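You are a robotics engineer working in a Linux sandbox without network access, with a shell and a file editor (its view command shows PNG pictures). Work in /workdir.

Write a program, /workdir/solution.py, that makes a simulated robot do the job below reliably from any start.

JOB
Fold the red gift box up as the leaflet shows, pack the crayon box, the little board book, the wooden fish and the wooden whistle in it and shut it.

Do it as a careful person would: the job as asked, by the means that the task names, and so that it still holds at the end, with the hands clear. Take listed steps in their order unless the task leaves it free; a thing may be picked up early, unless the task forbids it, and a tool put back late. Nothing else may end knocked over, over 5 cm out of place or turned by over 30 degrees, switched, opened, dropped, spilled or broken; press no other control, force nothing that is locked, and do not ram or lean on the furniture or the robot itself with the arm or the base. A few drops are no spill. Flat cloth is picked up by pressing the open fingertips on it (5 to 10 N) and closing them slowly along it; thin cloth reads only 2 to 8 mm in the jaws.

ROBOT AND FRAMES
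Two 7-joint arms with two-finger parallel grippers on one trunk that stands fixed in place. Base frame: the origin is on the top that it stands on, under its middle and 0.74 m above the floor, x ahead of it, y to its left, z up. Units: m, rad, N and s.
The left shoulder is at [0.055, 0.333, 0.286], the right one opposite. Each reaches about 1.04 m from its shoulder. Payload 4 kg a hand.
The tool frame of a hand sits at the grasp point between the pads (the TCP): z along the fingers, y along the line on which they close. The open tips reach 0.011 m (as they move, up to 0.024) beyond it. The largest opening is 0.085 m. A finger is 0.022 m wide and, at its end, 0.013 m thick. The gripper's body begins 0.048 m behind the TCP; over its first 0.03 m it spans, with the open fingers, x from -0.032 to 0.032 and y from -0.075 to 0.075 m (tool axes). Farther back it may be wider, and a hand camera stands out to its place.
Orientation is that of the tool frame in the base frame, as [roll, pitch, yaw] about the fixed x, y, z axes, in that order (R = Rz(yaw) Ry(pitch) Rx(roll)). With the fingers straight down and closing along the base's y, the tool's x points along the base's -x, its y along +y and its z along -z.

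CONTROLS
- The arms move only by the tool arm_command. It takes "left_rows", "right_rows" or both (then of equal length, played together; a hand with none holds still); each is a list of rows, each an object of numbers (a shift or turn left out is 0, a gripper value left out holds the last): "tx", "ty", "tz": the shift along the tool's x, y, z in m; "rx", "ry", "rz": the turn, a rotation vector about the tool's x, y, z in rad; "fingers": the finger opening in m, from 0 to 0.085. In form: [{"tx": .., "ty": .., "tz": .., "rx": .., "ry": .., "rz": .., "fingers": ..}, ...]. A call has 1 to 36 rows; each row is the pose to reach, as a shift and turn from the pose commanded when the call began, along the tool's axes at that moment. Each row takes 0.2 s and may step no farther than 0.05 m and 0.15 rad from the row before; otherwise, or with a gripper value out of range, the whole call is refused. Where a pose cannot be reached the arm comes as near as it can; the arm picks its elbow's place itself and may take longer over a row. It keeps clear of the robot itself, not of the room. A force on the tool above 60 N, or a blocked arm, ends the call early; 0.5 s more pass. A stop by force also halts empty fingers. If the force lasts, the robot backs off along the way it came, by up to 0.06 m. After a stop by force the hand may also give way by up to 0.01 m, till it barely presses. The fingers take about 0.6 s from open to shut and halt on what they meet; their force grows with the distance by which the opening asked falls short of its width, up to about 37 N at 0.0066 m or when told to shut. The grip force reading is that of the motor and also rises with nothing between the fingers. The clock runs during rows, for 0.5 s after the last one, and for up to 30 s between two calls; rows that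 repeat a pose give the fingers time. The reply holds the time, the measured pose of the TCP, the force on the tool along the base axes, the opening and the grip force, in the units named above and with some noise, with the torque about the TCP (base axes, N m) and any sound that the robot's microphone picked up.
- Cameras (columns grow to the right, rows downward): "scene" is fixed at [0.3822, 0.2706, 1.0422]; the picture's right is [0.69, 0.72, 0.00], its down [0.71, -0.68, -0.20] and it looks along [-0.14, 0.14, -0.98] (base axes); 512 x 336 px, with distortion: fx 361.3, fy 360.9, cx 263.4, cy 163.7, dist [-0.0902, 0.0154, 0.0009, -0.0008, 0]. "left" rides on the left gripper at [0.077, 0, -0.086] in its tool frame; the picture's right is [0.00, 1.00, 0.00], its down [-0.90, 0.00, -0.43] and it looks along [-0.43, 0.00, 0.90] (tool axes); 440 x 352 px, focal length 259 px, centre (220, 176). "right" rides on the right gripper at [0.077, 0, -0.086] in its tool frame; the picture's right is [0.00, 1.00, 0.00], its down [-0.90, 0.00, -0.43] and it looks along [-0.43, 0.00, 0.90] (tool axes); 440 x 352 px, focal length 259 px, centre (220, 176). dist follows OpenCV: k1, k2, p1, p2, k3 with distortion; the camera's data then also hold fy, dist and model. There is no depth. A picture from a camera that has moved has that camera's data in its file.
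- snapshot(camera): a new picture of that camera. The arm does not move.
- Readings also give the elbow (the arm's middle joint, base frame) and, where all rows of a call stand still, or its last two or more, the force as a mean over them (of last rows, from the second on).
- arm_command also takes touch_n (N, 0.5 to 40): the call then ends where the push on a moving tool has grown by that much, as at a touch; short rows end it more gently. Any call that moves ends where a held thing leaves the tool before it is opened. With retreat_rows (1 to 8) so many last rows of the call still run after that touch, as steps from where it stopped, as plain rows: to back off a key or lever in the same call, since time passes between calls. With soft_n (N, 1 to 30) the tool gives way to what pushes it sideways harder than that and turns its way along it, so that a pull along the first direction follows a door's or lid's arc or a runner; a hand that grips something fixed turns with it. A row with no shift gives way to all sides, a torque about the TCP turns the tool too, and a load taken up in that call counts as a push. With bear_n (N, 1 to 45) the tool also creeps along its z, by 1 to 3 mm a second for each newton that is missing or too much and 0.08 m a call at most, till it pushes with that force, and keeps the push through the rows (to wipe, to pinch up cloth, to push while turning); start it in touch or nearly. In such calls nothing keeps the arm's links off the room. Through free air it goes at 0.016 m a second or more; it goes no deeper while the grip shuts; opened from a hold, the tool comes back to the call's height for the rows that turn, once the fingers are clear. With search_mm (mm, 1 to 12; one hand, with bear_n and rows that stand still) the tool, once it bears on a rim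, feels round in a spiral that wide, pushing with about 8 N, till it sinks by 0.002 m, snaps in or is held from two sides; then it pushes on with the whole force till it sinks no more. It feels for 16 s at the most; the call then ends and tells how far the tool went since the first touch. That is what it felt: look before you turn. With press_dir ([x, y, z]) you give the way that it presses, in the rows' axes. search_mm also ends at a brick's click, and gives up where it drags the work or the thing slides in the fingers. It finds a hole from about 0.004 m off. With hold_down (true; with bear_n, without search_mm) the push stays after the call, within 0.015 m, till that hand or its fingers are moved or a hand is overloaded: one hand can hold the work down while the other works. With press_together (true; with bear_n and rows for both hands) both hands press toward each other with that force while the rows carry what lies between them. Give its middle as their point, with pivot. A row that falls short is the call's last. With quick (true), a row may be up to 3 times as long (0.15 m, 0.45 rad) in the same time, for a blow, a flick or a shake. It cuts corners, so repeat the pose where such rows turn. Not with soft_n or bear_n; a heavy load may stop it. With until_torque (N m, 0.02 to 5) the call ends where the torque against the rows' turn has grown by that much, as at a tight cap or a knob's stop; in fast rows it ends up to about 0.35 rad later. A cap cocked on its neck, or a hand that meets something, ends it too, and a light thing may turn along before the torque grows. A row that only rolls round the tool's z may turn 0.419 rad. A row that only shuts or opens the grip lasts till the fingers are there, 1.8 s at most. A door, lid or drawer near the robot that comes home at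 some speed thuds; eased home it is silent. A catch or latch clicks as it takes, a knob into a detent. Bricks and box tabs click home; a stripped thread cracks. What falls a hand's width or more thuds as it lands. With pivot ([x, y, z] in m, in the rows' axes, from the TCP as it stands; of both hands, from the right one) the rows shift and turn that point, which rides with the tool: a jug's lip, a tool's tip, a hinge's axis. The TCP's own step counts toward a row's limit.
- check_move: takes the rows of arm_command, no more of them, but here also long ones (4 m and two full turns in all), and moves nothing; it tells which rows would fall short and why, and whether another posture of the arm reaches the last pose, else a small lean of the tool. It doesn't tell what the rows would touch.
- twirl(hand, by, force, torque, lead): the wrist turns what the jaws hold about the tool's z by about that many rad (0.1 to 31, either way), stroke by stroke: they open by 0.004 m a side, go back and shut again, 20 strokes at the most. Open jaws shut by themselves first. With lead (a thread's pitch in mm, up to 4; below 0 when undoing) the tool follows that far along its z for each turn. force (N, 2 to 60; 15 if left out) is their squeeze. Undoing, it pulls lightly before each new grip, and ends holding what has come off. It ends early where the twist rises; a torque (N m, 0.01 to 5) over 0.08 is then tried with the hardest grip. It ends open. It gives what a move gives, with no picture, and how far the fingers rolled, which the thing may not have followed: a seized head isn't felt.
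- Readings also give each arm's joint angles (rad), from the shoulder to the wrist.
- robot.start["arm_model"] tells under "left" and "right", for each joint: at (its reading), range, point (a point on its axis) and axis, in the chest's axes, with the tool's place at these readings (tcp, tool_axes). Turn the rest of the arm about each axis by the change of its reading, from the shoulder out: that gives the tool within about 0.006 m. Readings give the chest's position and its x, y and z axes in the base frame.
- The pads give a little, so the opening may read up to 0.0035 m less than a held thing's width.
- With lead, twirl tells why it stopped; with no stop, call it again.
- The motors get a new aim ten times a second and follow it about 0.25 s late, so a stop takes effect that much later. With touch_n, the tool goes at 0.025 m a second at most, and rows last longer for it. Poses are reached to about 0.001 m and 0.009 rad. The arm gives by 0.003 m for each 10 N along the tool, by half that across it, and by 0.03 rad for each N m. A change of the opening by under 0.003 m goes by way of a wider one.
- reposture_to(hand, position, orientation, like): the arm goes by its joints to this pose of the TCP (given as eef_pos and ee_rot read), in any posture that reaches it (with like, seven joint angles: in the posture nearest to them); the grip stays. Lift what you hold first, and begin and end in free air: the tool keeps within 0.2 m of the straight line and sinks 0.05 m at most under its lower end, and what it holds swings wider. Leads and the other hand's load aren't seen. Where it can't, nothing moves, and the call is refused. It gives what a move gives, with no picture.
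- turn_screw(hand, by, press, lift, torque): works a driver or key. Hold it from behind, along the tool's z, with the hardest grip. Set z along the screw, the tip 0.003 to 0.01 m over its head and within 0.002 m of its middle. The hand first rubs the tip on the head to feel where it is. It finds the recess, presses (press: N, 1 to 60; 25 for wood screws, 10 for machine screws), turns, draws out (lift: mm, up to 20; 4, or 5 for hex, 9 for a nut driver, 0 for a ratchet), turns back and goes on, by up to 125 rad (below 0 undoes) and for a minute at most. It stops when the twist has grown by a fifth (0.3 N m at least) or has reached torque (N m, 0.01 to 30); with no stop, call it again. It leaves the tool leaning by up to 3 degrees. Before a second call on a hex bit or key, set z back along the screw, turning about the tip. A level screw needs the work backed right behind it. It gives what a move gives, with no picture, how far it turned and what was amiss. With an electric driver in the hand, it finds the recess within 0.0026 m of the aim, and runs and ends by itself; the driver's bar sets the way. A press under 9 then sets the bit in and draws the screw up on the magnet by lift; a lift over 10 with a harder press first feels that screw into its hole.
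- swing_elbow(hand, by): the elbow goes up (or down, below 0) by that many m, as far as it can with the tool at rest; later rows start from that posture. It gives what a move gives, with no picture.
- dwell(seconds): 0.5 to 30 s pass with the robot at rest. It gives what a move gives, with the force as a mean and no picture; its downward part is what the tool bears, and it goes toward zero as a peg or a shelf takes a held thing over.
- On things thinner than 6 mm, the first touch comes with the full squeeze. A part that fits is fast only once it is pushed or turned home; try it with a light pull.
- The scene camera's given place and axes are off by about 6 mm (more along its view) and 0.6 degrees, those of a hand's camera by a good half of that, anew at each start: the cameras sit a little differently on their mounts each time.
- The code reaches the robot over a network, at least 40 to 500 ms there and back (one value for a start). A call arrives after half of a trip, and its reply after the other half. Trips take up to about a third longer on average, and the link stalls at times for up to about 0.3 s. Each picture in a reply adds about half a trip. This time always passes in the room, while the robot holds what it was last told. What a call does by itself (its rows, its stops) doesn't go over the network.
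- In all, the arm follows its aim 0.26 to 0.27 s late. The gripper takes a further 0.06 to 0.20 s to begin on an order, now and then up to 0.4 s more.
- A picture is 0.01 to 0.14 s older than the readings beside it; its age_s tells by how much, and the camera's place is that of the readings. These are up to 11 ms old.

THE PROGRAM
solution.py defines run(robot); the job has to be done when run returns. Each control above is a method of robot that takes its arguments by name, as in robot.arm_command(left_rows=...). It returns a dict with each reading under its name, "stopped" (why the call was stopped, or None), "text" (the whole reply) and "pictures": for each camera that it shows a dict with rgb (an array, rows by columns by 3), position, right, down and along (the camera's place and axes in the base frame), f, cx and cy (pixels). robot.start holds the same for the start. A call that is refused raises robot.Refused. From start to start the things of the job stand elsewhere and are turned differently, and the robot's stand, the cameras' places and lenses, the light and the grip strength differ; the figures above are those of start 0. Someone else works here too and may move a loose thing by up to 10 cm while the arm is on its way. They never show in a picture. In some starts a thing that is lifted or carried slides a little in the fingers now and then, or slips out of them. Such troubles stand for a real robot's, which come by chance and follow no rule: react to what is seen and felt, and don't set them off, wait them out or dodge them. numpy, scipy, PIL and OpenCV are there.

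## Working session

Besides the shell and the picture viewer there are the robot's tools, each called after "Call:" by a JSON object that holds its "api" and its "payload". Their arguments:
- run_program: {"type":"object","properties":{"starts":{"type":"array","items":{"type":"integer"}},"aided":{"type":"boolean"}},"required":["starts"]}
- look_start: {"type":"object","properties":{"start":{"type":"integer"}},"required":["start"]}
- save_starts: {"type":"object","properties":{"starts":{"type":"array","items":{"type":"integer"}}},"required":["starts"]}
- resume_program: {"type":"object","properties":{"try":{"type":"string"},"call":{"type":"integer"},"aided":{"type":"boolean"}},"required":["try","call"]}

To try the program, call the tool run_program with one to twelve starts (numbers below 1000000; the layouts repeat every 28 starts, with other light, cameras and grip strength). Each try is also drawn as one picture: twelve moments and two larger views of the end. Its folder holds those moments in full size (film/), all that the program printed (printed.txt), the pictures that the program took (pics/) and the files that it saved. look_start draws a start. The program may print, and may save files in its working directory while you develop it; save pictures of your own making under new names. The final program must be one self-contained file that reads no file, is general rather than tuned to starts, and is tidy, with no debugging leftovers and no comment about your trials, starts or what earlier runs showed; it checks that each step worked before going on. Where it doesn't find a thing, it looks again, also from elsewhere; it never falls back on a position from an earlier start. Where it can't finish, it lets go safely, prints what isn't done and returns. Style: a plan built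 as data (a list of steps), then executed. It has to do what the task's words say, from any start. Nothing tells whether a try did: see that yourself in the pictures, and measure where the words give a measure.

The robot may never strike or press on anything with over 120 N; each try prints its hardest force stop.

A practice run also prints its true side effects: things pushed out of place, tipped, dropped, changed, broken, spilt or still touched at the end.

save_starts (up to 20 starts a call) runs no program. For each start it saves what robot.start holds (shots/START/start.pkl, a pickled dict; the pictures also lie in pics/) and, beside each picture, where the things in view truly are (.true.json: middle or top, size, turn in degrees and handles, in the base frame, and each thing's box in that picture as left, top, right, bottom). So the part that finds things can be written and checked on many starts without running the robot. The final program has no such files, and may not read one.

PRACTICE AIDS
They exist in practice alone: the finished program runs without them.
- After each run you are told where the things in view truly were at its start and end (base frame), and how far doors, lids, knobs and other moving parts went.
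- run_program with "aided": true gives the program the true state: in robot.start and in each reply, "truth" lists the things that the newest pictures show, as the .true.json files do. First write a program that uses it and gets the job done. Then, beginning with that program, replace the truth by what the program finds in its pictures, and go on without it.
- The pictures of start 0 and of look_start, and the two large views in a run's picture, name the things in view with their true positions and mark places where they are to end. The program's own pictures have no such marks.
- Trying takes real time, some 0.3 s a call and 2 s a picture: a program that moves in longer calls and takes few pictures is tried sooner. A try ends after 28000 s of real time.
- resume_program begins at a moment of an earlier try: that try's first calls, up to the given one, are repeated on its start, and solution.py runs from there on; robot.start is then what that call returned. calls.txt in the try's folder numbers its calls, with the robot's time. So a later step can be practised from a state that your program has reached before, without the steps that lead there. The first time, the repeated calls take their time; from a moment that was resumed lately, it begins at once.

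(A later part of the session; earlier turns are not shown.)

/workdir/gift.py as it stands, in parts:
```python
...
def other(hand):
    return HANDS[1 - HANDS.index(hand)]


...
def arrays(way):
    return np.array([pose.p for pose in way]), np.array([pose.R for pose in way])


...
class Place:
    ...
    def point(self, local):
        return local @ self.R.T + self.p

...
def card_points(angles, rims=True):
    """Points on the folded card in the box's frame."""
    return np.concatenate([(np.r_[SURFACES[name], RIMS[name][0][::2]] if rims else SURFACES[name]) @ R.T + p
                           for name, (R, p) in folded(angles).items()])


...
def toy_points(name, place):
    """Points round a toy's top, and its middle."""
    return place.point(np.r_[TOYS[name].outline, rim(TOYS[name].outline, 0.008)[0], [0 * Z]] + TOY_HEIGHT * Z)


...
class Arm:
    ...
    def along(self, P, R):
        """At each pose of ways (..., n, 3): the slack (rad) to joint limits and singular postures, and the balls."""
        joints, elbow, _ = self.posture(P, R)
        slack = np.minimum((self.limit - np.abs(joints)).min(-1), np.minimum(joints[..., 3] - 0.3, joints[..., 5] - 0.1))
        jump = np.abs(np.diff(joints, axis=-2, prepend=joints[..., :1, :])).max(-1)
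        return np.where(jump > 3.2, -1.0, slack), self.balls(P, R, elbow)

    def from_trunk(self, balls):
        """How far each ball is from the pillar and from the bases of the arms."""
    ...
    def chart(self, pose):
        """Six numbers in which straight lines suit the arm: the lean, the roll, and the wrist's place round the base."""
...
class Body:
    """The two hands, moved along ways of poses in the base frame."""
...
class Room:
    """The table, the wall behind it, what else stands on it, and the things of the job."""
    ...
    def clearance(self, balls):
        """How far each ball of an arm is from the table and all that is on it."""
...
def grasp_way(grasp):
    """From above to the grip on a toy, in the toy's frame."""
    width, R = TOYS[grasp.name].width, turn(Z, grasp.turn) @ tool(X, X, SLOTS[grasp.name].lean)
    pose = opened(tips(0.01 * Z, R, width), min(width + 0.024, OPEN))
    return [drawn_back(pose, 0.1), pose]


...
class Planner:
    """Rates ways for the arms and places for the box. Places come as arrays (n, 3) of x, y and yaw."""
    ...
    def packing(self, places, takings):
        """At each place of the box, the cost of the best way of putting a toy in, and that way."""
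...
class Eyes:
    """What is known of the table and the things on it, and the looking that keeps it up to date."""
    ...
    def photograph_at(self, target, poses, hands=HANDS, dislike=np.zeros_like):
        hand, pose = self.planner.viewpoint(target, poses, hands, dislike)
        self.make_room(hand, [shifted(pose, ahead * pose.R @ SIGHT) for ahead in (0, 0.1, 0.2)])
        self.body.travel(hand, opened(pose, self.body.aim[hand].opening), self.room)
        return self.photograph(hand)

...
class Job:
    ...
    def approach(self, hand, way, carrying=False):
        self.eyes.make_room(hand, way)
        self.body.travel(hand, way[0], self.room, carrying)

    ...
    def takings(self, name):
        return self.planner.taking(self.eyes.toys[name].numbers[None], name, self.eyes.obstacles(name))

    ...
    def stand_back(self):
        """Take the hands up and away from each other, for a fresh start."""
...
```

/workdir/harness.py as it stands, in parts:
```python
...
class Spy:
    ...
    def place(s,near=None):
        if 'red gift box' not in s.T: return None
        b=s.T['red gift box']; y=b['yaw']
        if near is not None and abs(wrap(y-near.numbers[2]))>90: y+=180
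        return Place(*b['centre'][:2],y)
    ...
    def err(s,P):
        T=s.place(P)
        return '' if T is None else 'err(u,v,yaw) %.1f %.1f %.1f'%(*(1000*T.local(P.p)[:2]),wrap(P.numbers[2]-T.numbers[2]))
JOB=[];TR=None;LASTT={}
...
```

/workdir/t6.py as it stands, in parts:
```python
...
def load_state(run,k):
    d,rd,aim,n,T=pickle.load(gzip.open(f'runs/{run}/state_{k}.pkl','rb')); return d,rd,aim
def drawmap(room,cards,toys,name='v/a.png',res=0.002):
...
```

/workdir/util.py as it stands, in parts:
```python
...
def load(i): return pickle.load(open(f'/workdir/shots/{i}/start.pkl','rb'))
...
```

View /workdir/runs/064_start78/film.png

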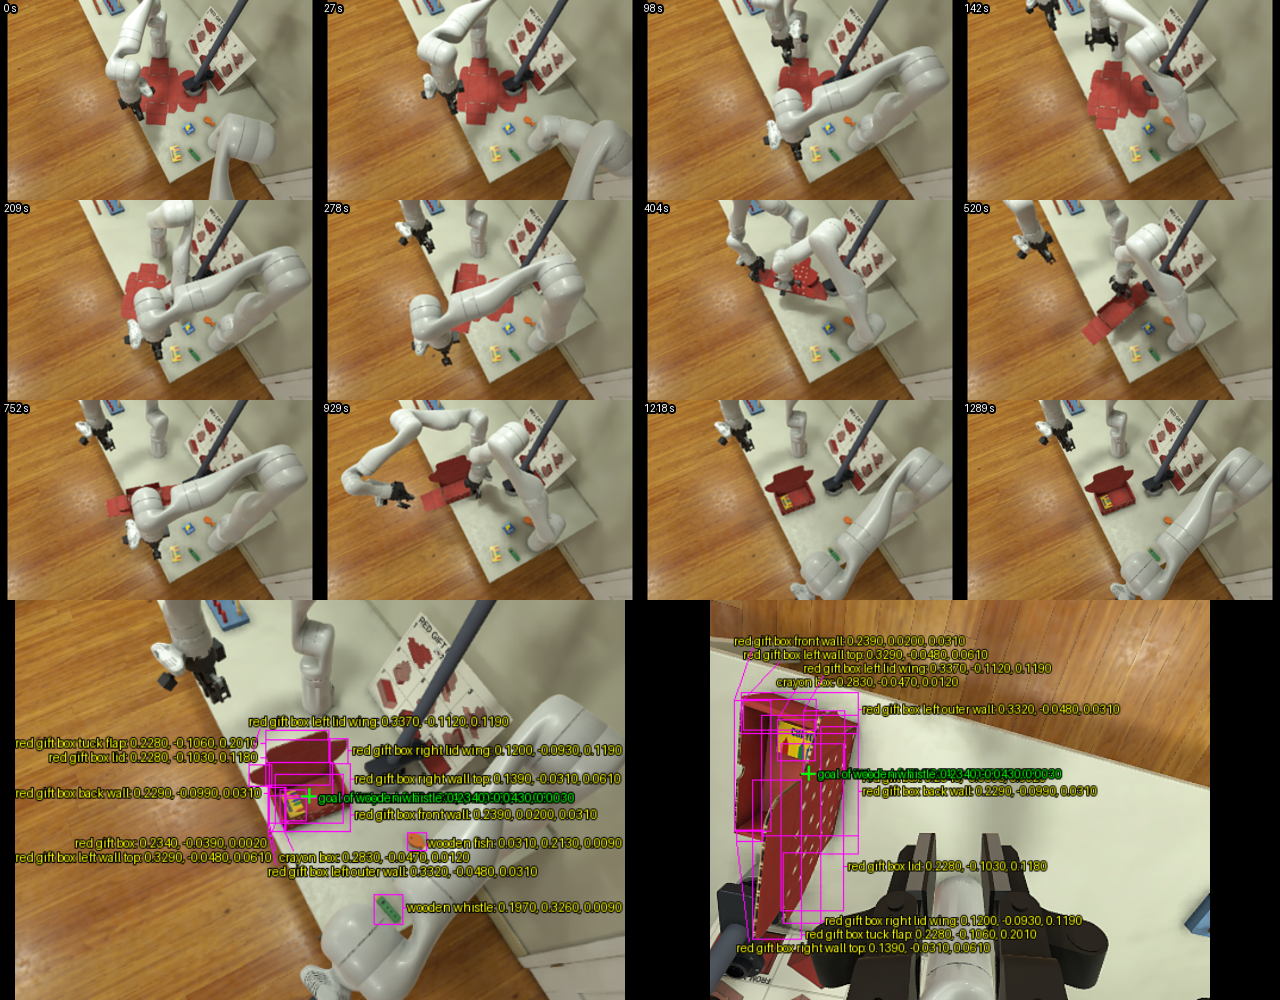

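```bash
cd /workdir && L(){ sed -e 's/err(u,v,yaw)/e/' -e 's/  */ /g' runs/$1/log.txt | grep -v " fit q" | cut -c1-150; }; L 064_start62 | sed -n '/STEP 2/,/END 2/p' | grep -v "SHORT"; L 064_start62 | sed -n '/STEP 9/,$p' | grep -v SHORT; cat > t9.py <<'E'
from t6 import *
d,rd,aim=load_state('064_start62',9); s=load(6); arm={h:Arm(s,h) for h in HANDS}; room=Room(rd['posts']); room.__dict__.update(rd); pl=Planner(arm,room)
print(room.sides,{k:v.numbers for k,v in d['toys'].items()},{h:aim[h].p for h in HANDS})
drawmap(room,[d['place'].point(card_points(d['angles']))],[toy_points(*t) for t in d['toys'].items()])
E
python t9.py
```

```text
[70] STEP 2 raise the back wall
[70] destination 100.00 (7s)
[70] destination 0.27 left 7 -> [ 0.3252 -0.3145 128.3351] ; right 7 -> [ 0.4252 -0.4645 138.3351] (7s)
[70] setting_aside crayon box 0.11 right [ 0.6872 -0.2848 0.0308] 
[73] spot_toy crayon box [ 0.3911 -0.6502 66. ] err -2.5 1.2 yaw 3 scores [0.76 0.71] 
[73] setting_aside crayon box 0.11 right [ 0.6872 -0.2848 0.0308] 
[76] holds True 0.0468 
[80] holds True 0.0468 
[87] spot_toy crayon box [ 0.691 -0.2806 57. ] err -2.3 0.9 yaw -1 scores [0.79 0.69] 
[87] setting_aside wooden fish 0.18 right [0.0651 0.197 0.0321] 
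[89] spot_toy wooden fish [ 0.5041 -0.4462 -132. ] err -7.2 0.2 yaw 2 scores [0.81 0.75] 
[89] setting_aside wooden fish 0.18 right [0.0651 0.197 0.0321] 
[92] holds True 0.0358 
[98] holds True 0.0358 
[105] PRINT Looking at the table: the right hand did not get to its place
[105] PRINT Looking at the table: no free way for the left hand
[105] PRINT Looking at the table: no free way for the left hand
[108] spot_toy wooden fish none scores [0.13 0.2 ] 
[108] PRINT Looking at the table: no free way for the right hand
[108] PRINT Looking at the table: no free way for the left hand
[110] spot_toy wooden fish none scores [0.3 0.3] 
[114] spot_toy wooden fish none scores [0.34 0.36] 
[114] PRINT Looking at the table: no free way for the right hand
[117] spot_toy wooden fish none scores [0.37 0.4 ] 
[119] spot_toy wooden fish none scores [0.3 0.36] 
[123] spot_toy wooden fish [ 0.24 -0.3594 57. ] err 370.5 449.3 yaw 89 scores [0.56 0.62] 
[123] setting_aside wooden whistle 0.56 right [0.15 0.2 0.034] 
[125] spot_toy wooden whistle [ 0.3781 -0.4042 51. ] err -0.7 -0.4 yaw 1 scores [0.74 0.84] 
[125] setting_aside wooden whistle 0.57 right [0.15 0.2 0.034] 
[128] holds True 0.0199 
[134] holds True 0.0199 
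[139] PRINT Looking at the table: no free way for the left hand
[139] PRINT Looking at the table: no free way for the left hand
[143] spot_toy wooden whistle none scores [0.31 0.36] 
[146] spot_toy wooden whistle [0.1466 0.1982 0. ] err 5.4 0.8 yaw 0 scores [0.59 0.79] 
[146] setting_aside board book 1.17 right [0.0645 0.1126 0.0294] 
[148] spot_toy board book [ 0.3941 -0.2572 57. ] err -2.1 -0.1 yaw 0 scores [0.75 0.76] 
[148] setting_aside board book 1.12 right [0.0645 0.1126 0.0294] 
[151] holds True 0.0538 
[155] holds True 0.0538 
[164] spot_toy board book [ 0.0642 0.1145 27. ] err -0.9 -1.2 yaw -3 scores [0.48 0.53] 
[168] look [ 0.175 -0.239 78.329] e -0.2 -0.3 0.3 | | T 
[168] destination 0.33 left 7 -> [ 0.3253 -0.3143 108.3294] ; right 9 -> [ 0.4753 -0.5143 138.3294] (6s)
[172] check_box q=0.96 d=[0.5 0.5] -0.0 e -0.2 -0.3 0.3 
[175] nip left 0.0028 
[183] check_box q=0.86 d=[-0.6 -2.1] 0.3 e 2.8 -0.1 0.3 
[186] nip right 0.0027 
[195] look [ 0.477 -0.516 138.532] e -0.6 0.5 -0.5 | | T 
[195] bring_box [ 0.4771 -0.5157 138.5317] right cost 0.00 lying 0.30 (54s)
[198] check_box q=1.00 d=[1.1 0.4] -0.0 e -0.6 0.5 -0.5 
[211] wait 30 rbe=-33 bw=149 lbe=-33 tf=4 
[213] STOP stopped in row 3 (left hand): the held thing left the tool; the commanded pose is now the measured one
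[220] look [ 0.476 -0.514 138.903] e -0.6 0.7 -0.1 | | T rbe=-16 bw=88 lbe=-16 
[220] END 2 True cpu 57 pics 42 t 642
[467] STEP 9 pack the wooden fish
[469] spot_toy wooden fish none scores [0.11 0.13] 
[472] spot_toy wooden fish none scores [0.01 0.07] 
[475] spot_toy wooden fish none scores [0.04 0.13] 
[480] spot_toy wooden fish none scores [0.12 0.13] 
[484] spot_toy wooden fish none scores [-0.01 -0. ] 
[488] spot_toy wooden fish none scores [0.16 0.14] 
[490] spot_toy wooden fish [ 0.0583 0.2012 150. ] err -8.4 1.2 yaw 2 scores [0.74 0.79] 
[490] bring_box [ 0.471 -0.3893 2.7412] right cost 0.18 lying 0.00 
[496] spot_toy wooden fish [ 0.0593 0.2002 147. ] err -7.1 0.4 yaw -1 scores [0.8 0.82] 
[499] holds True 0.0361 
[503] check_box q=0.85 d=[-0.1 -0.1] 0.2 e 1.0 -0.4 0.7 
[503] slot_shifts [[0.0, 0.0, 0.0], [-93.0, -16.0, 17.0]]
[504] holds True 0.0361 
[511] look [ 0.474 -0.389 2.481] e 0.2 -1.0 0.5 | | T 
[513] toy_in_box wooden fish [ 0.0533 0.0287 90.5189] score 0.86 true [0.0548 0.0211 0.012 ] 
[513] END 9 True cpu 21 pics 93 t 1472
[513] STEP 10 pack the wooden whistle
[517] spot_toy wooden whistle [0.152 0.1993 0. ] err -0.0 -0.3 yaw 0 scores [0.68 0.76] 
[517] bring_box [ 0.4742 -0.389 2.4811] right cost 0.10 lying 0.00 
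[517] PRINT Could not pack the wooden whistle: no free way for the left hand
[519] spot_toy wooden whistle [0.1515 0.1986 0. ] err 0.5 0.4 yaw 0 scores [0.6 0.76] 
[519] bring_box [ 0.4742 -0.389 2.4811] right cost 0.10 lying 0.00 
[519] PRINT Could not pack the wooden whistle: no free way for the left hand
[521] PRINT Standing back: the left hand did not get to its place
[524] spot_toy wooden whistle [0.1522 0.1987 0. ] err -0.2 0.3 yaw 0 scores [0.7 0.76] 
[524] bring_box [ 0.4742 -0.389 2.4811] right cost 0.11 lying 0.00 
[524] PRINT Could not pack the wooden whistle: no free way for the left hand
[526] PRINT Standing back: the left hand did not get to its place
[529] spot_toy wooden whistle [0.1516 0.1996 0. ] err 0.4 -0.6 yaw 0 scores [0.69 0.76] 
[529] bring_box [ 0.4742 -0.389 2.4811] right cost 0.09 lying 0.00 
[529] PRINT Could not pack the wooden whistle: no free way for the left hand
[531] PRINT Standing back: the left hand did not get to its place
[532] END 10 False cpu 11 pics 97 t 1526
[(array([0.707, 0.707, 0.   ]), np.float64(0.43129942314911296)), (array([-0.707, -0.707,  0.   ]), np.float64(0.268700576850887)), (array([ 0.707, -0.707,  0.   ]), np.float64(0.7919595949289335))] {'wooden whistle': array([0.147, 0.198, 0.   ])} {'left': array([0.357, 0.034, 0.341]), 'right': array([ 0.473, -0.365,  0.329])}
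```

View /workdir/v/a.png

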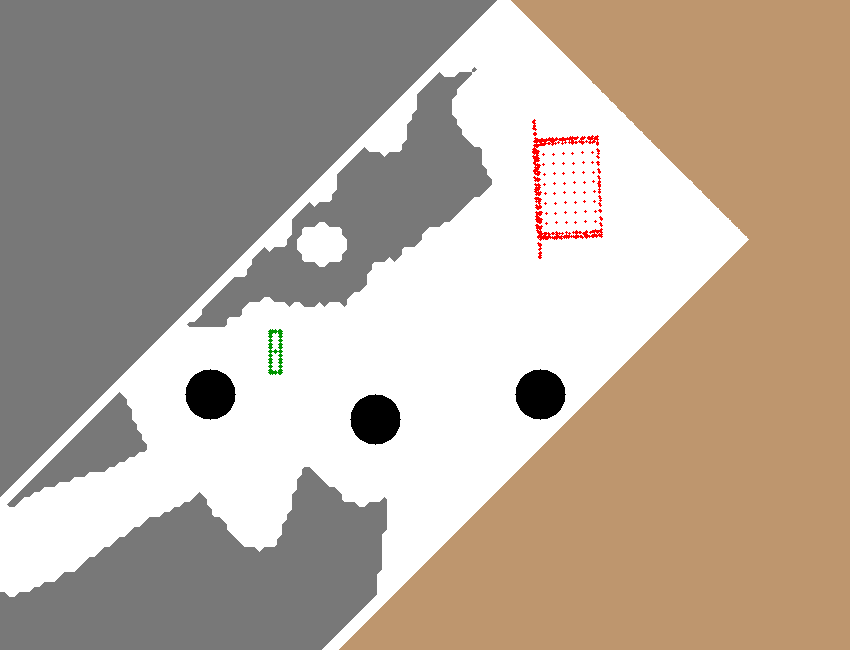

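View /workdir/runs/064_start62/film.png

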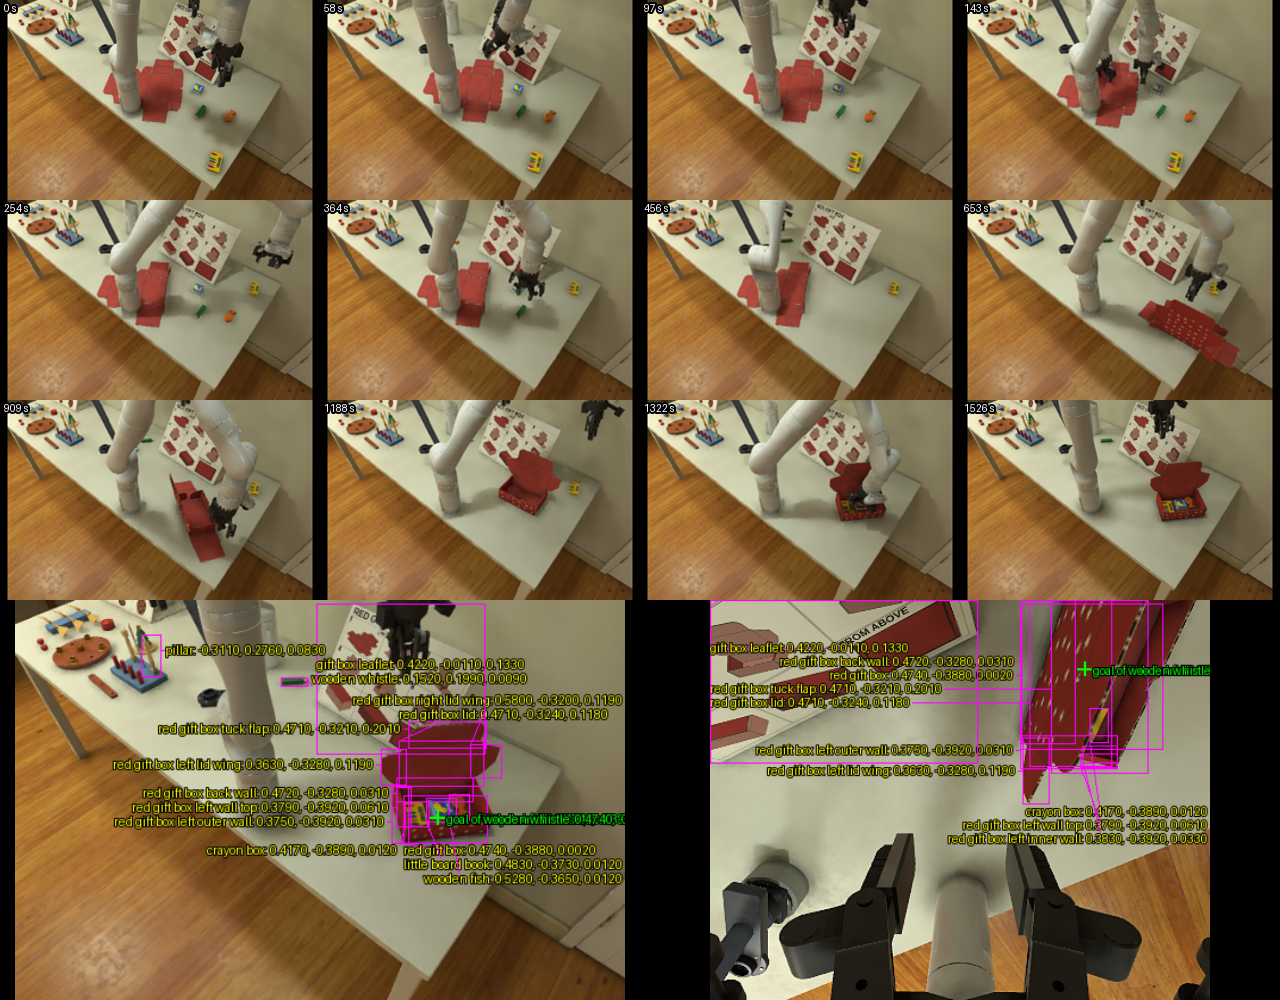

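```bash
cd /workdir && cat > kinmock.py <<'E'
from t6 import *
class B(Body):
    def __init__(s,arm,aim): s.arm=arm; s.aim=dict(aim); s.dice=np.random.default_rng(0); s.clicked=False
    def balls(s,h): return s.arm[h].along(*arrays([s.aim[h]]))[1][0]
    def pose(s,h): return s.aim[h]
    def raise_elbow(s,h): pass
    def move(s,h,way,*a,**k): s.aim[h]=way[-1]
    def travel(s,h,goal,room,carrying=False):
        t=time.time()
        try: Body.travel(s,h,goal,room,carrying); ok='ok'
        except Failed: ok='FAIL'; raise
        finally:
            bl=s.arm[h].along(*arrays([goal]))[1][0]
            if s.verbose: print('   travel',h,goal.p,'j0 %.0f'%np.degrees(s.arm[h].chart(goal)[4]),ok,'trunk %.3f(%d) gap %.3f room %.3f'%(s.arm[h].from_trunk(bl).min(),s.arm[h].from_trunk(bl).argmin(),gap(bl,s.balls(other(h))).min(),room.clearance(bl).min()),'%.1fs'%(time.time()-t))
    verbose=True
def mockjob(run,k,layout):
    d,rd,aim=load_state(run,k); s=load(layout); arm={h:Arm(s,h) for h in HANDS}
    job=Job.__new__(Job); job.body=B(arm,aim); job.eyes=e=Eyes(job.body); e.__dict__.update(d); e.room.__dict__.update(rd); job.room,job.planner=e.room,e.planner
    e.photograph=lambda h: None
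    return job
E
cat > t9.py <<'E'
from kinmock import *
job=mockjob('064_start62',9,6); e=job.eyes; n='wooden whistle'
for rep in range(2):
    print('look'); e.photograph_at(e.toys[n].p,TABLE_VIEWS)
    c,ch=job.planner.packing(e.place.numbers[None],job.takings(n)); ch=ch[0]
    print('approach')
    try: job.approach(ch.hand,e.toys[n].way(grasp_way(ch.grasp)))
    except Failed as x: print(x)
    print('stand back'); job.stand_back()
E
python t9.py; sed -n '/^\[51[3-9]\]\|^\[52/p' runs/064_start62/trace.txt | cut -c1-60
```

```text
look
   travel left [-0.166  0.104  0.34 ] j0 -135 FAIL trunk 0.088(18) gap 0.367 room 0.039 0.9s
[52] l 70 65 2 o64.7 F(5 2 38) Fo(0 0 0)   -0.2 -0.7 -0.2
[514] l -618 522 315 o30.0 F(0 0 0) Fo(1 0 0)   0.2 -1.0 0.5
[515] r -266 537 301 o42.3 F(0 0 0) Fo(-1 0 0)   0.2 -1.0 0.
[516] r -269 538 300 o42.3 F(0 0 0) Fo(0 -1 1)   0.2 -1.0 0.
[518] r -264 539 299 o42.3 F(1 -1 0) Fo(2 0 0)   0.2 -1.0 0.
[520] l -626 497 326 o30.0 F(0 0 0) Fo(-1 0 0)   0.2 -1.0 0.
[521] l -625 496 326 o30.0 F(0 0 0) Fo(-1 -1 -1)   0.2 -1.0 
[522] r -98 145 317 o42.3 F(-1 0 0) Fo(0 0 0)   0.2 -1.0 0.5
[523] r -265 537 299 o42.3 F(0 0 0) Fo(0 0 0)   0.2 -1.0 0.5
[525] l -625 496 326 o30.0 F(0 1 0) Fo(-1 0 -1)   0.2 -1.0 0
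[526] l -625 496 326 o30.0 F(0 0 0) Fo(0 0 0)   0.2 -1.0 0.5
[527] r -99 146 318 o42.3 F(-1 1 0) Fo(0 1 0)   0.2 -1.0 0.5
[528] r -265 537 299 o42.3 F(0 0 0) Fo(0 0 0)   0.2 -1.0 0.5Traceback (most recent call last):
  File "/workdir/t9.py", line 4, in <module>
    print('look'); e.photograph_at(e.toys[n].p,TABLE_VIEWS)
                   ~~~~~~~~~~~~~~~^^^^^^^^^^^^^^^^^^^^^^^^^
  File "/workdir/gift.py", line 1365, in photograph_at
    self.make_room(hand, [shifted(pose, ahead * pose.R @ SIGHT) for ahead in (0, 0.1, 0.2)])
    ~~~~~~~~~~~~~~^^^^^^^^^^^^^^^^^^^^^^^^^^^^^^^^^^^^^^^^^^^^^^^^^^^^^^^^^^^^^^^^^^^^^^^^^^
  File "/workdir/gift.py", line 1354, in make_room
    self.body.travel(idle, self.planner.resting(idle, self.body.aim[idle], balls), self.room)
    ~~~~~~~~~~~~~~~~^^^^^^^^^^^^^^^^^^^^^^^^^^^^^^^^^^^^^^^^^^^^^^^^^^^^^^^^^^^^^^^^^^^^^^^^^
  File "/workdir/kinmock.py", line 10, in travel
    try: Body.travel(s,h,goal,room,carrying); ok='ok'
         ~~~~~~~~~~~^^^^^^^^^^^^^^^^^^^^^^^^
  File "/workdir/gift.py", line 516, in travel
    raise Failed(f"no free way for the {hand} hand")
gift.Failed: no free way for the left hand
```

```bash
cd /workdir && L(){ sed -e 's/err(u,v,yaw)/e/' -e 's/  */ /g' runs/$1/log.txt | grep -v " fit q" | cut -c1-130; }; L 064_start74 | sed -n '/STEP 10/,/END 10/p'; for s in 58 60 64 69 72 74; do echo == $s $(L 064_start$s | grep -E "drawing|MET" | wc -l) drags; L 064_start$s | grep -E "toy_in_box|look .*\| [a-z]+=.* \|" | cut -c1-140; done
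```

```text
[415] STEP 10 pack the wooden whistle
[418] spot_toy wooden whistle [ 0.1646 0.4478 36. ] err 0.4 -0.1 yaw 1 scores [0.69 0.86] 
[418] drawing 0.80 left lean 52 by [ 0.09 -0.1559 0. ] 
[428] spot_toy wooden whistle [ 0.1717 0.4283 36. ] err 1.5 -0.2 yaw 1 scores [0.67 0.8 ] 
[428] drawing 0.70 left lean 52 by [ 0.075 -0.1299 0. ] 
[436] spot_toy wooden whistle [ 0.193 0.386 36. ] err 2.2 -0.4 yaw 1 scores [0.62 0.73] 
[436] drawing 0.18 right lean 52 by [ 0.0156 -0.0886 0. ] 
[447] spot_toy wooden whistle [ 0.1933 0.3876 36. ] err -1.2 -1.1 yaw 1 scores [0.63 0.71] 
[447] drawing 0.18 right lean 52 by [ 0.0156 -0.0886 0. ] 
[459] spot_toy wooden whistle [ 0.1922 0.3846 36. ] err -1.9 -0.6 yaw 2 scores [0.64 0.72] 
[459] drawing 0.19 right lean 52 by [ 0.0156 -0.0886 0. ] 
[470] spot_toy wooden whistle [ 0.1906 0.3784 36. ] err -1.3 -0.8 yaw 2 scores [0.65 0.71] 
[470] drawing 0.19 right lean 52 by [ 0.045 -0.0779 0. ] 
[482] spot_toy wooden whistle [ 0.201 0.3612 36. ] err -1.5 -0.4 yaw 2 scores [0.67 0.78] 
[482] drawing 0.12 right lean 40 by [ 0.0104 -0.0591 0. ] 
[491] spot_toy wooden whistle [ 0.2012 0.3559 36. ] err -2.1 -0.8 yaw 2 scores [0.67 0.76] 
[491] drawing 0.12 right lean 40 by [ 0.0104 -0.0591 0. ] 
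[500] spot_toy wooden whistle [ 0.2013 0.3491 36. ] err -1.5 -1.5 yaw 2 scores [0.68 0.77] 
[500] destination 0.58 right 5 -> [ 0.2556 0.0334 161.1515] 
[502] check_box q=0.97 d=[-0. -2.2] 0.5 e -0.8 3.5 0.2 
[505] nip right 0.0027 
[517] look [ 0.257 0.033 161.035] e -0.8 -0.1 0.0 | | T 
[517] bring_box [ 0.2568 0.0328 161.0352] right cost 0.58 lying 0.00 (7s)
[519] spot_toy wooden whistle [ 0.2003 0.3471 36. ] err 0.5 -0.5 yaw 2 scores [0.77 0.87] 
[522] holds True 0.0198 
[526] check_box q=0.91 d=[-0.5 0.1] 0.1 e -0.8 -0.1 0.0 
[526] slot_shifts [[0.0, 0.0, 0.0], [-63.0, 18.0, 17.0]]
[527] holds True 0.0198 
[540] look [ 0.257 0.036 160.195] e -0.6 -1.9 0.2 | | T 
[543] toy_in_box wooden whistle [ 0.0275 -0.0262 -1.1952] score 0.83 true [ 0.0283 -0.028 0.012 ] 
[543] END 10 True cpu 46 pics 90 t 1691
== 58 5 drags
[61] look [ 0.288 0.161 50.745] e -0.0 -1.4 -0.3 | lfe=13 | T fw=86 rfe=-9 lfe=-9 
[100] look [ 0.236 0.139 -139.97 ] e 0.1 0.2 0.0 | rbe=-1 | T bw=87 rbe=-12 lbe=-12 
[334] toy_in_box crayon box [ -0.0505 -0.0034 -91.6642] score 0.57 true [-0.0503 0.0045 0.012 ] 
[381] toy_in_box board book [ 0.0061 0.022 -88.7166] score 0.78 true [0.0048 0.0203 0.012 ] (9s)
[423] toy_in_box wooden fish [ 0.0552 0.015 -89.7703] score 0.73 true [0.0543 0.0219 0.012 ] 
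[476] toy_in_box wooden whistle [ 0.0284 -0.0309 -5.432 ] score 0.58 true [ 0.0262 -0.0276 0.012 ] 
== 60 1 drags
[59] look [ 0.274 0.27 86.543] e -0.2 -0.4 -0.5 | rfe=2 | T lfe=-8 rfe=-8 fw=86 
[140] look [ 0.276 0.144 -3.452] e 0.4 0.3 0.5 | f=96 | T rfe=91 fw=86 (5s)
[335] toy_in_box crayon box [ -0.0487 0.0041 -90.6263] score 0.61 true [-0.0494 0.0037 0.012 ] 
[359] toy_in_box board book [ 0.0094 0.0204 -90.6604] score 0.86 true [0.0081 0.019 0.012 ] 
[397] toy_in_box wooden fish [ 0.0556 0.0138 -93.3421] score 0.77 true [0.0559 0.0192 0.012 ] 
[422] toy_in_box wooden whistle [ 0.0262 -0.0272 0.8882] score 0.79 true [ 0.0269 -0.0284 0.012 ] 
== 64 4 drags
[59] look [ 0.249 0.281 115.93 ] e -0.3 1.8 -0.1 | rfe=13 | T lfe=-13 rfe=-13 fw=87 
[322] toy_in_box crayon box [ -0.0481 0.0081 -89.5695] score 0.59 true [-0.0502 0.0049 0.012 ] 
[352] toy_in_box board book [ 0.0083 0.0199 -89.6025] score 0.75 true [0.0071 0.0198 0.012 ] 
[389] toy_in_box wooden fish [ 0.0565 0.0285 92.9968] score 0.85 true [0.0564 0.0209 0.012 ] 
[441] toy_in_box wooden whistle [ 0.0262 -0.0282 -1.5205] score 0.74 true [ 0.026 -0.0284 0.012 ] 
== 69 2 drags
[69] look [ 0.234 0.183 69.772] e -0.8 -0.5 -0.2 | rfe=3 | T lfe=-9 fw=86 rfe=-9 
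[107] look [ 0.208 0.159 -130.461] e 0.4 0.1 -0.5 | rbe=-2 | T lbe=-13 bw=88 rbe=-13 
[346] toy_in_box crayon box [ -0.0494 0.0046 -91.7643] score 0.57 true [-0.0492 0.0071 0.012 ] 
[374] toy_in_box board book [ 0.0096 0.019 -85.9029] score 0.58 true [0.0057 0.0206 0.012 ] 
[431] toy_in_box wooden fish [ -0.0388 0.0021 -91.6603] score 0.50 true [-0.0361 0.0041 0.029 ] (7s)
[466] toy_in_box wooden whistle [ 0.0254 -0.0278 -3.8663] score 0.57 true [ 0.0241 -0.0295 0.012 ] 
[553] look [ 0.215 -0.126 166.72 ] e -0.9 0.2 -0.3 | lw=88 | T llw=97 
[632] look [ 0.243 -0.104 -113.8 ] e 0.3 1.0 0.2 | l=85 | T 
== 72 0 drags
[105] look [ 0.27 -0.056 -46.895] e -1.2 0.8 0.1 | lfe=-4 | T lbe=-13 bw=88 rbe=-13 
[331] toy_in_box crayon box [ -0.0512 0.004 -85.4468] score 0.58 true [-0.0493 0.0024 0.012 ] 
[357] toy_in_box board book None score 0.02 true [ 0.6409 -0.4714 0.009 ] (14s)
[384] toy_in_box board book [ 0.0065 0.0195 -88.4382] score 0.79 true [0.0055 0.019 0.012 ] 
[423] toy_in_box wooden fish [ 0.0554 0.0178 -97.3931] score 0.78 true [0.0561 0.0235 0.012 ] 
[449] toy_in_box wooden whistle [ 0.0254 -0.0278 2.3657] score 0.73 true [ 0.0247 -0.0288 0.012 ] 
[609] look [ 0.272 0.109 -80.118] e -0.1 -0.4 -0.1 | l=83 | T 
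== 74 9 drags
[109] look [ 0.222 -0.169 -48.357] e 0.5 -0.2 -0.4 | lbe=-2 | T rbe=-11 bw=87 lbe=-11 
[344] toy_in_box crayon box [ -0.0529 0.006 -88.0957] score 0.62 true [-0.0509 0.0039 0.012 ] 
[381] toy_in_box board book [ 0.0026 0.02 -88.7904] score 0.75 true [0.0045 0.0238 0.012 ] 
[415] toy_in_box wooden fish [ 0.0546 0.0134 -86.1515] score 0.75 true [0.0542 0.0239 0.012 ] 
[543] toy_in_box wooden whistle [ 0.0275 -0.0262 -1.1952] score 0.83 true [ 0.0283 -0.028 0.012 ] 
```

```bash
cd /workdir && sed -n '/^\[419\]/,/^\[470\]/p' runs/064_start74/trace.txt | cut -c1-52 | awk '$5<110'; echo; grep -A1 drawing runs/064_start{58,60,64,69}/log.txt -h | grep -v "^--" | sed -e 's/  */ /g' | cut -c1-90 | head -30
```

```text
[419] l 220 -501 77 o0.0 F(0 0 0) Fo(1 0 0)   -0.8 3
[421] l 220 -503 75 o0.0 F(1 0 0) Fo(0 0 0)   -0.8 3
[422] l 257 -452 51 o0.0 F(0 0 0) Fo(0 -1 0)   -0.8 
[423] l 257 -452 25 o0.0 F(0 -1 1) Fo(1 0 0)   -0.8 
[424] l 125 -338 25 o0.0 F(1 0 0) Fo(0 -1 -1)   -0.8
[425] l 120 -333 24 o0.0 F(1 0 -1) Fo(0 -1 -1)   -0.
[426] l 88 -385 72 o0.0 F(0 1 0) Fo(1 0 0)   -0.8 3.
[429] l 232 -496 74 o0.0 F(0 0 0) Fo(1 0 -2)   -0.8 
[431] l 240 -433 52 o0.0 F(0 -1 1) Fo(0 0 0)   -0.8 
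[432] l 241 -436 26 o0.0 F(1 -2 2) Fo(0 0 0)   -0.8 
[433] l 128 -336 23 o0.0 F(0 0 0) Fo(0 0 0)   -0.8 3
[434] l 122 -402 73 o0.0 F(0 0 1) Fo(0 0 0)   -0.8 3
[437] r 161 -376 76 o0.0 F(-1 1 0) Fo(1 0 0)   -0.8 
[439] r 212 -413 49 o0.0 F(0 0 0) Fo(0 1 0)   -0.8 3
[440] r 210 -412 28 o0.0 F(-1 1 0) Fo(0 -2 1)   -0.8
[441] r 166 -332 28 o0.0 F(0 0 0) Fo(0 0 0)   -0.8 3
[442] r 114 -298 77 o0.0 F(0 0 -1) Fo(0 1 1)   -0.8 
[448] r 161 -378 76 o0.0 F(0 -1 0) Fo(0 0 0)   -0.8 
[449] r 160 -378 75 o0.0 F(0 0 1) Fo(0 1 0)   -0.8 3
[451] r 212 -413 51 o0.0 F(-1 0 0) Fo(1 -1 0)   -0.8
[452] r 211 -413 28 o0.0 F(0 -1 1) Fo(0 0 0)   -0.8 
[453] r 167 -334 27 o0.0 F(0 0 0) Fo(1 1 0)   -0.8 3
[454] r 118 -299 74 o0.0 F(1 0 0) Fo(0 0 0)   -0.8 3
[460] r 161 -375 74 o0.0 F(0 0 0) Fo(1 -1 -1)   -0.8
[461] r 160 -374 75 o0.0 F(1 -1 -1) Fo(1 0 1)   -0.8
[463] r 209 -411 51 o0.0 F(0 0 0) Fo(1 -1 0)   -0.8 
[464] r 212 -410 29 o0.0 F(0 0 1) Fo(0 0 0)   -0.8 3
[465] r 169 -331 28 o0.0 F(0 -1 0) Fo(-1 0 0)   -0.8
[466] r 116 -295 76 o0.0 F(0 -1 0) Fo(0 0 0)   -0.8 
[471] r 159 -368 75 o0.0 F(0 0 0) Fo(-1 0 0)   -0.8 
[472] r 159 -367 75 o0.0 F(-1 0 0) Fo(0 0 0)   -0.8 
[474] r 210 -404 50 o0.0 F(-1 -1 0) Fo(0 0 0)   -0.8
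[475] r 212 -403 29 o0.0 F(0 0 0) Fo(0 0 0)   -0.8 3
[476] r 145 -343 27 o0.0 F(0 0 0) Fo(0 0 0)   -0.8 3
[477] r 92 -307 75 o0.0 F(1 0 -1) Fo(0 0 0)   -0.8 3
[483] r 153 -362 85 o0.0 F(0 0 0) Fo(0 -1 1)   -0.8 
[485] r 199 -392 48 o0.0 F(0 0 0) Fo(1 0 0)   -0.8 3
[486] r 197 -392 24 o0.0 F(0 0 1) Fo(0 0 0)   -0.8 3
[487] r 168 -340 23 o0.0 F(0 0 0) Fo(-1 1 0)   -0.8 
[488] r 125 -309 84 o0.0 F(-1 0 0) Fo(0 1 1)   -0.8 
[492] r 154 -357 84 o0.0 F(0 0 -1) Fo(0 0 1)   -0.8 
[493] r 195 -389 48 o0.0 F(-1 0 0) Fo(1 0 0)   -0.8 
[494] r 195 -387 24 o0.0 F(-1 0 1) Fo(0 0 0)   -0.8 
[495] r 165 -334 23 o0.0 F(-1 -2 0) Fo(0 1 0)   -0.8
[496] r 124 -304 83 o0.0 F(0 0 0) Fo(0 0 0)   -0.8 3
[503] r -36 -59 84 o34.0 F(0 0 0) Fo(0 0 0)   -0.8 3
[504] r -35 -59 35 o34.0 F(1 0 -1) Fo(0 0 0)   -0.8 
[505] r -35 -59 35 o2.7 F(1 0 0) Fo(1 -1 0)   -0.8 0
[506] r -2 -154 35 o2.7 F(-1 0 0) Fo(-1 0 0)   -33.3
[507] r -35 -59 35 o2.7 F(0 -2 2) Fo(0 0 0)   0.5 -0
[508] r -35 -58 35 o34.1 F(0 0 0) Fo(0 0 0)   0.5 -0
[520] r 156 -279 43 o43.9 F(0 0 0) Fo(-1 -1 0)   -0.
[521] r 154 -277 10 o43.9 F(-1 0 1) Fo(0 0 1)   -0.8
[522] r 154 -278 9 o19.8 F(-1 -1 0) Fo(1 1 0)   -0.8
[524] r 26 -31 102 o19.8 F(0 -1 1) Fo(1 0 0)   -0.8 
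[527] r 26 -30 104 o19.8 F(1 0 0) Fo(0 0 -1)   -0.8 
[528] r 28 -29 19 o19.8 F(0 0 3) Fo(0 0 0)   -0.8 -0
[529] r 28 -28 19 o25.8 F(1 1 4) Fo(0 0 0)   -1.1 0.
[530] r 27 -30 104 o25.8 F(0 0 1) Fo(0 0 0)   -1.1 0
[547] r -34 -60 85 o34.1 F(0 0 0) Fo(0 0 0)   -0.6 -
[548] r -35 -59 36 o34.1 F(0 1 0) Fo(0 0 1)   -0.6 -
[549] r -35 -59 35 o2.9 F(0 1 0) Fo(0 0 0)   -1.3 -0
[550] r 3 -113 35 o2.9 F(0 1 3) Fo(0 1 1)   131.7 11
[551] r -36 -58 35 o2.9 F(0 1 3) Fo(0 -2 -1)   -0.1 
[552] r -35 -59 34 o33.8 F(0 0 0) Fo(-1 0 1)   -0.1 
[563] r -33 -58 83 o33.8 F(0 0 0) Fo(0 -1 -1)   1.0 
[564] r -25 -58 36 o33.8 F(0 -1 0) Fo(0 0 0)   1.0 0
[565] r -25 -58 35 o2.8 F(0 0 0) Fo(0 1 0)   1.1 -1.
[566] r -25 -58 35 o2.8 F(0 2 3) Fo(0 1 1)   0.3 -0.
[575] l 72 57 104 o10.6 F(3 2 0) Fo(-4 -2 8) rlw=157
[576] l 71 57 105 o10.2 F(2 0 0) Fo(-3 -1 5)   3.0 1
[578] r -25 -60 35 o2.6 F(-1 0 2) Fo(1 0 0)   1.0 0.
[579] r -25 -59 34 o34.2 F(1 -1 0) Fo(-1 0 1)   1.6 
[590] r -34 -61 84 o34.2 F(0 0 0) Fo(0 1 -1)   1.3 0
[591] r -35 -57 34 o34.2 F(0 -1 0) Fo(1 -1 0)   1.3 
[592] r -34 -57 34 o2.5 F(-1 -1 0) Fo(0 0 0)   0.7 -
[593] r -192 -332 35 o2.5 F(0 0 -1) Fo(-1 0 -1)   -2
[594] r -35 -58 34 o2.5 F(0 1 0) Fo(0 0 1)   1.2 -0.
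[595] r -35 -59 35 o34.0 F(0 -1 0) Fo(0 0 0)   1.3 0
[606] l 34 -58 83 o34.5 F(1 -1 0) Fo(-1 1 0)   -0.8 
[607] l 25 -60 35 o34.5 F(0 0 0) Fo(0 1 1)   -0.8 -0
[608] l 25 -60 34 o2.8 F(0 0 0) Fo(0 0 0)   -0.7 1.0
[609] l 26 -59 34 o2.8 F(1 0 4) Fo(0 0 0)   -0.8 -0.
[618] r -72 59 102 o12.1 F(-3 -1 -1) Fo(4 1 5) llw=1
[619] r -72 59 102 o12.1 F(-2 0 0) Fo(2 0 5) llw=155
[621] l 26 -59 34 o2.7 F(1 0 0) Fo(0 0 0)   -1.4 0.3
[622] l 26 -59 35 o34.1 F(0 0 0) Fo(0 1 0)   -1.4 0.
[636] l -35 -60 85 o34.1 F(0 0 0) Fo(0 0 0)   -1.0 -
[637] l -34 -60 34 o34.1 F(-1 0 0) Fo(0 0 -1)   -1.0
[638] l -35 -60 33 o3.1 F(0 0 2) Fo(-1 0 0)   -0.2 0
[639] l 65 -8 35 o3.1 F(1 0 -2) Fo(0 -1 0)   -17.6 9
[640] l -36 -59 33 o3.1 F(0 0 -2) Fo(-1 0 0)   -0.1 
[641] l -35 -59 34 o34.4 F(0 1 0) Fo(0 0 0)   -0.1 -
[652] l -69 -58 86 o34.4 F(0 1 0) Fo(1 0 0)   0.7 -1
[653] l -61 -59 33 o34.4 F(0 -1 -1) Fo(0 0 0)   0.7 
[654] l -61 -60 33 o2.9 F(0 0 0) Fo(0 0 0)   0.3 0.7
[655] l -60 -60 32 o2.7 F(0 -1 0) Fo(0 0 0)   -1.8 1
[669] l -59 -59 33 o2.5 F(0 -1 -1) Fo(0 1 0)   -1.4 
[670] l -59 -59 34 o34.0 F(0 1 0) Fo(0 -1 0)   -1.6 
[683] l 36 -59 87 o34.0 F(-1 0 0) Fo(1 0 0)   0.1 -1
[684] l 35 -58 33 o34.0 F(0 -1 1) Fo(0 0 0)   0.1 -1
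[685] l 35 -58 33 o2.9 F(1 1 1) Fo(0 0 0)   0.9 -0.3
[686] l -81 -25 34 o2.9 F(-1 2 -2) Fo(0 -1 -1)   25.
[687] l 36 -59 34 o2.9 F(0 1 -2) Fo(1 0 0)   -0.5 0.
[688] l 36 -59 35 o33.9 F(0 1 0) Fo(0 0 0)   -0.5 0.
[697] r 0 130 55 o60.0 F(0 0 0) Fo(-1 0 2)   0.4 2.6
[698] r 1 68 39 o60.0 F(0 -1 0) Fo(-2 0 3)   0.4 2.6
[699] l 1 -27 74 o50.1 F(0 2 3) Fo(-1 0 1) l=69  0.4
[700] l -1 -33 78 o62.6 F(-1 1 3) Fo(1 0 0) tf=103  
[701] l -0 -40 78 o75.0 F(-1 0 2) Fo(0 0 0) l=72  1.
[702] l 1 -43 60 o75.4 F(0 2 3) Fo(-1 0 0) l=90 tf=8
[703] l 1 -43 59 o74.9 F(0 1 3) Fo(-1 0 -1)   0.4 2.
[704] l -0 -44 70 o74.7 F(0 0 0) Fo(0 0 0)   0.4 2.6
[707] r -1 130 56 o60.0 F(0 0 0) Fo(0 0 0)   0.4 2.6

[337] drawing 0.27 left lean 40 by [0.045 0.0779 0. ] 
[342] PRINT Could not pack the board book: there was nothing under the fingertips
[348] drawing 0.28 left lean 40 by [0.06 0.1039 0. ] 
[355] spot_toy board book [ 0.2064 0.5959 51. ] err -0.8 1.2 yaw 89 scores [0.76 0.84] 
[426] drawing 0.77 left lean 25 by [0.27 0. 0. ] 
[435] spot_toy wooden whistle [ 0.0261 0.6785 150. ] err 1.2 0.1 yaw 0 scores [0.78 0.86] 
[435] drawing 0.71 left lean 25 by [0.27 0. 0. ] 
[444] spot_toy wooden whistle [ 0.0468 0.6761 150. ] err 2.0 0.1 yaw 0 scores [0.78 0.85] 
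[444] drawing 0.64 left lean 25 by [0.24 0. 0. ] 
[454] spot_toy wooden whistle [ 0.0672 0.6744 150. ] err 1.3 0.1 yaw -1 scores [0.79 0.86]
[286] drawing 0.35 left lean 40 by [0.0919 0.0771 0. ] 
[295] spot_toy crayon box [ 0.1337 0.6322 81. ] err -1.3 0.5 yaw 1 scores [0.75 0.8 ] 
[324] drawing 0.50 left lean 52 by [0.0846 0.0308 0. ] 
[331] spot_toy board book [ 0.0944 0.6669 36. ] err -0.3 0.3 yaw -90 scores [0.75 0.82] 
[393] drawing 0.31 left lean 40 by [0.0846 0.0308 0. ] 
[401] spot_toy wooden whistle [ 0.0127 0.7492 144. ] err 0.2 -0.8 yaw 0 scores [0.67 0.84]
[401] drawing 0.24 left lean 40 by [0.09 0. 0. ] 
[408] spot_toy wooden whistle [ 0.0483 0.7503 135. ] err 0.7 -0.3 yaw -2 scores [0.74 0.83
[408] drawing 0.17 left lean 40 by [0.06 0. 0. ] 
[417] spot_toy wooden whistle [ 0.0812 0.7504 138. ] err -0.9 -0.2 yaw 1 scores [0.72 0.82
[378] drawing 0.43 left lean 52 by [-0.09 0.1559 0. ] 
[389] spot_toy wooden fish [-0.0958 0.6152 66. ] err -5.6 -0.1 yaw 1 scores [0.82 0.76] 
[434] drawing 0.31 left lean 25 by [0.075 0.1299 0. ] 
[442] spot_toy wooden whistle [ 0.252 0.5966 99. ] err 0.6 0.9 yaw -1 scores [0.63 0.79] 
```

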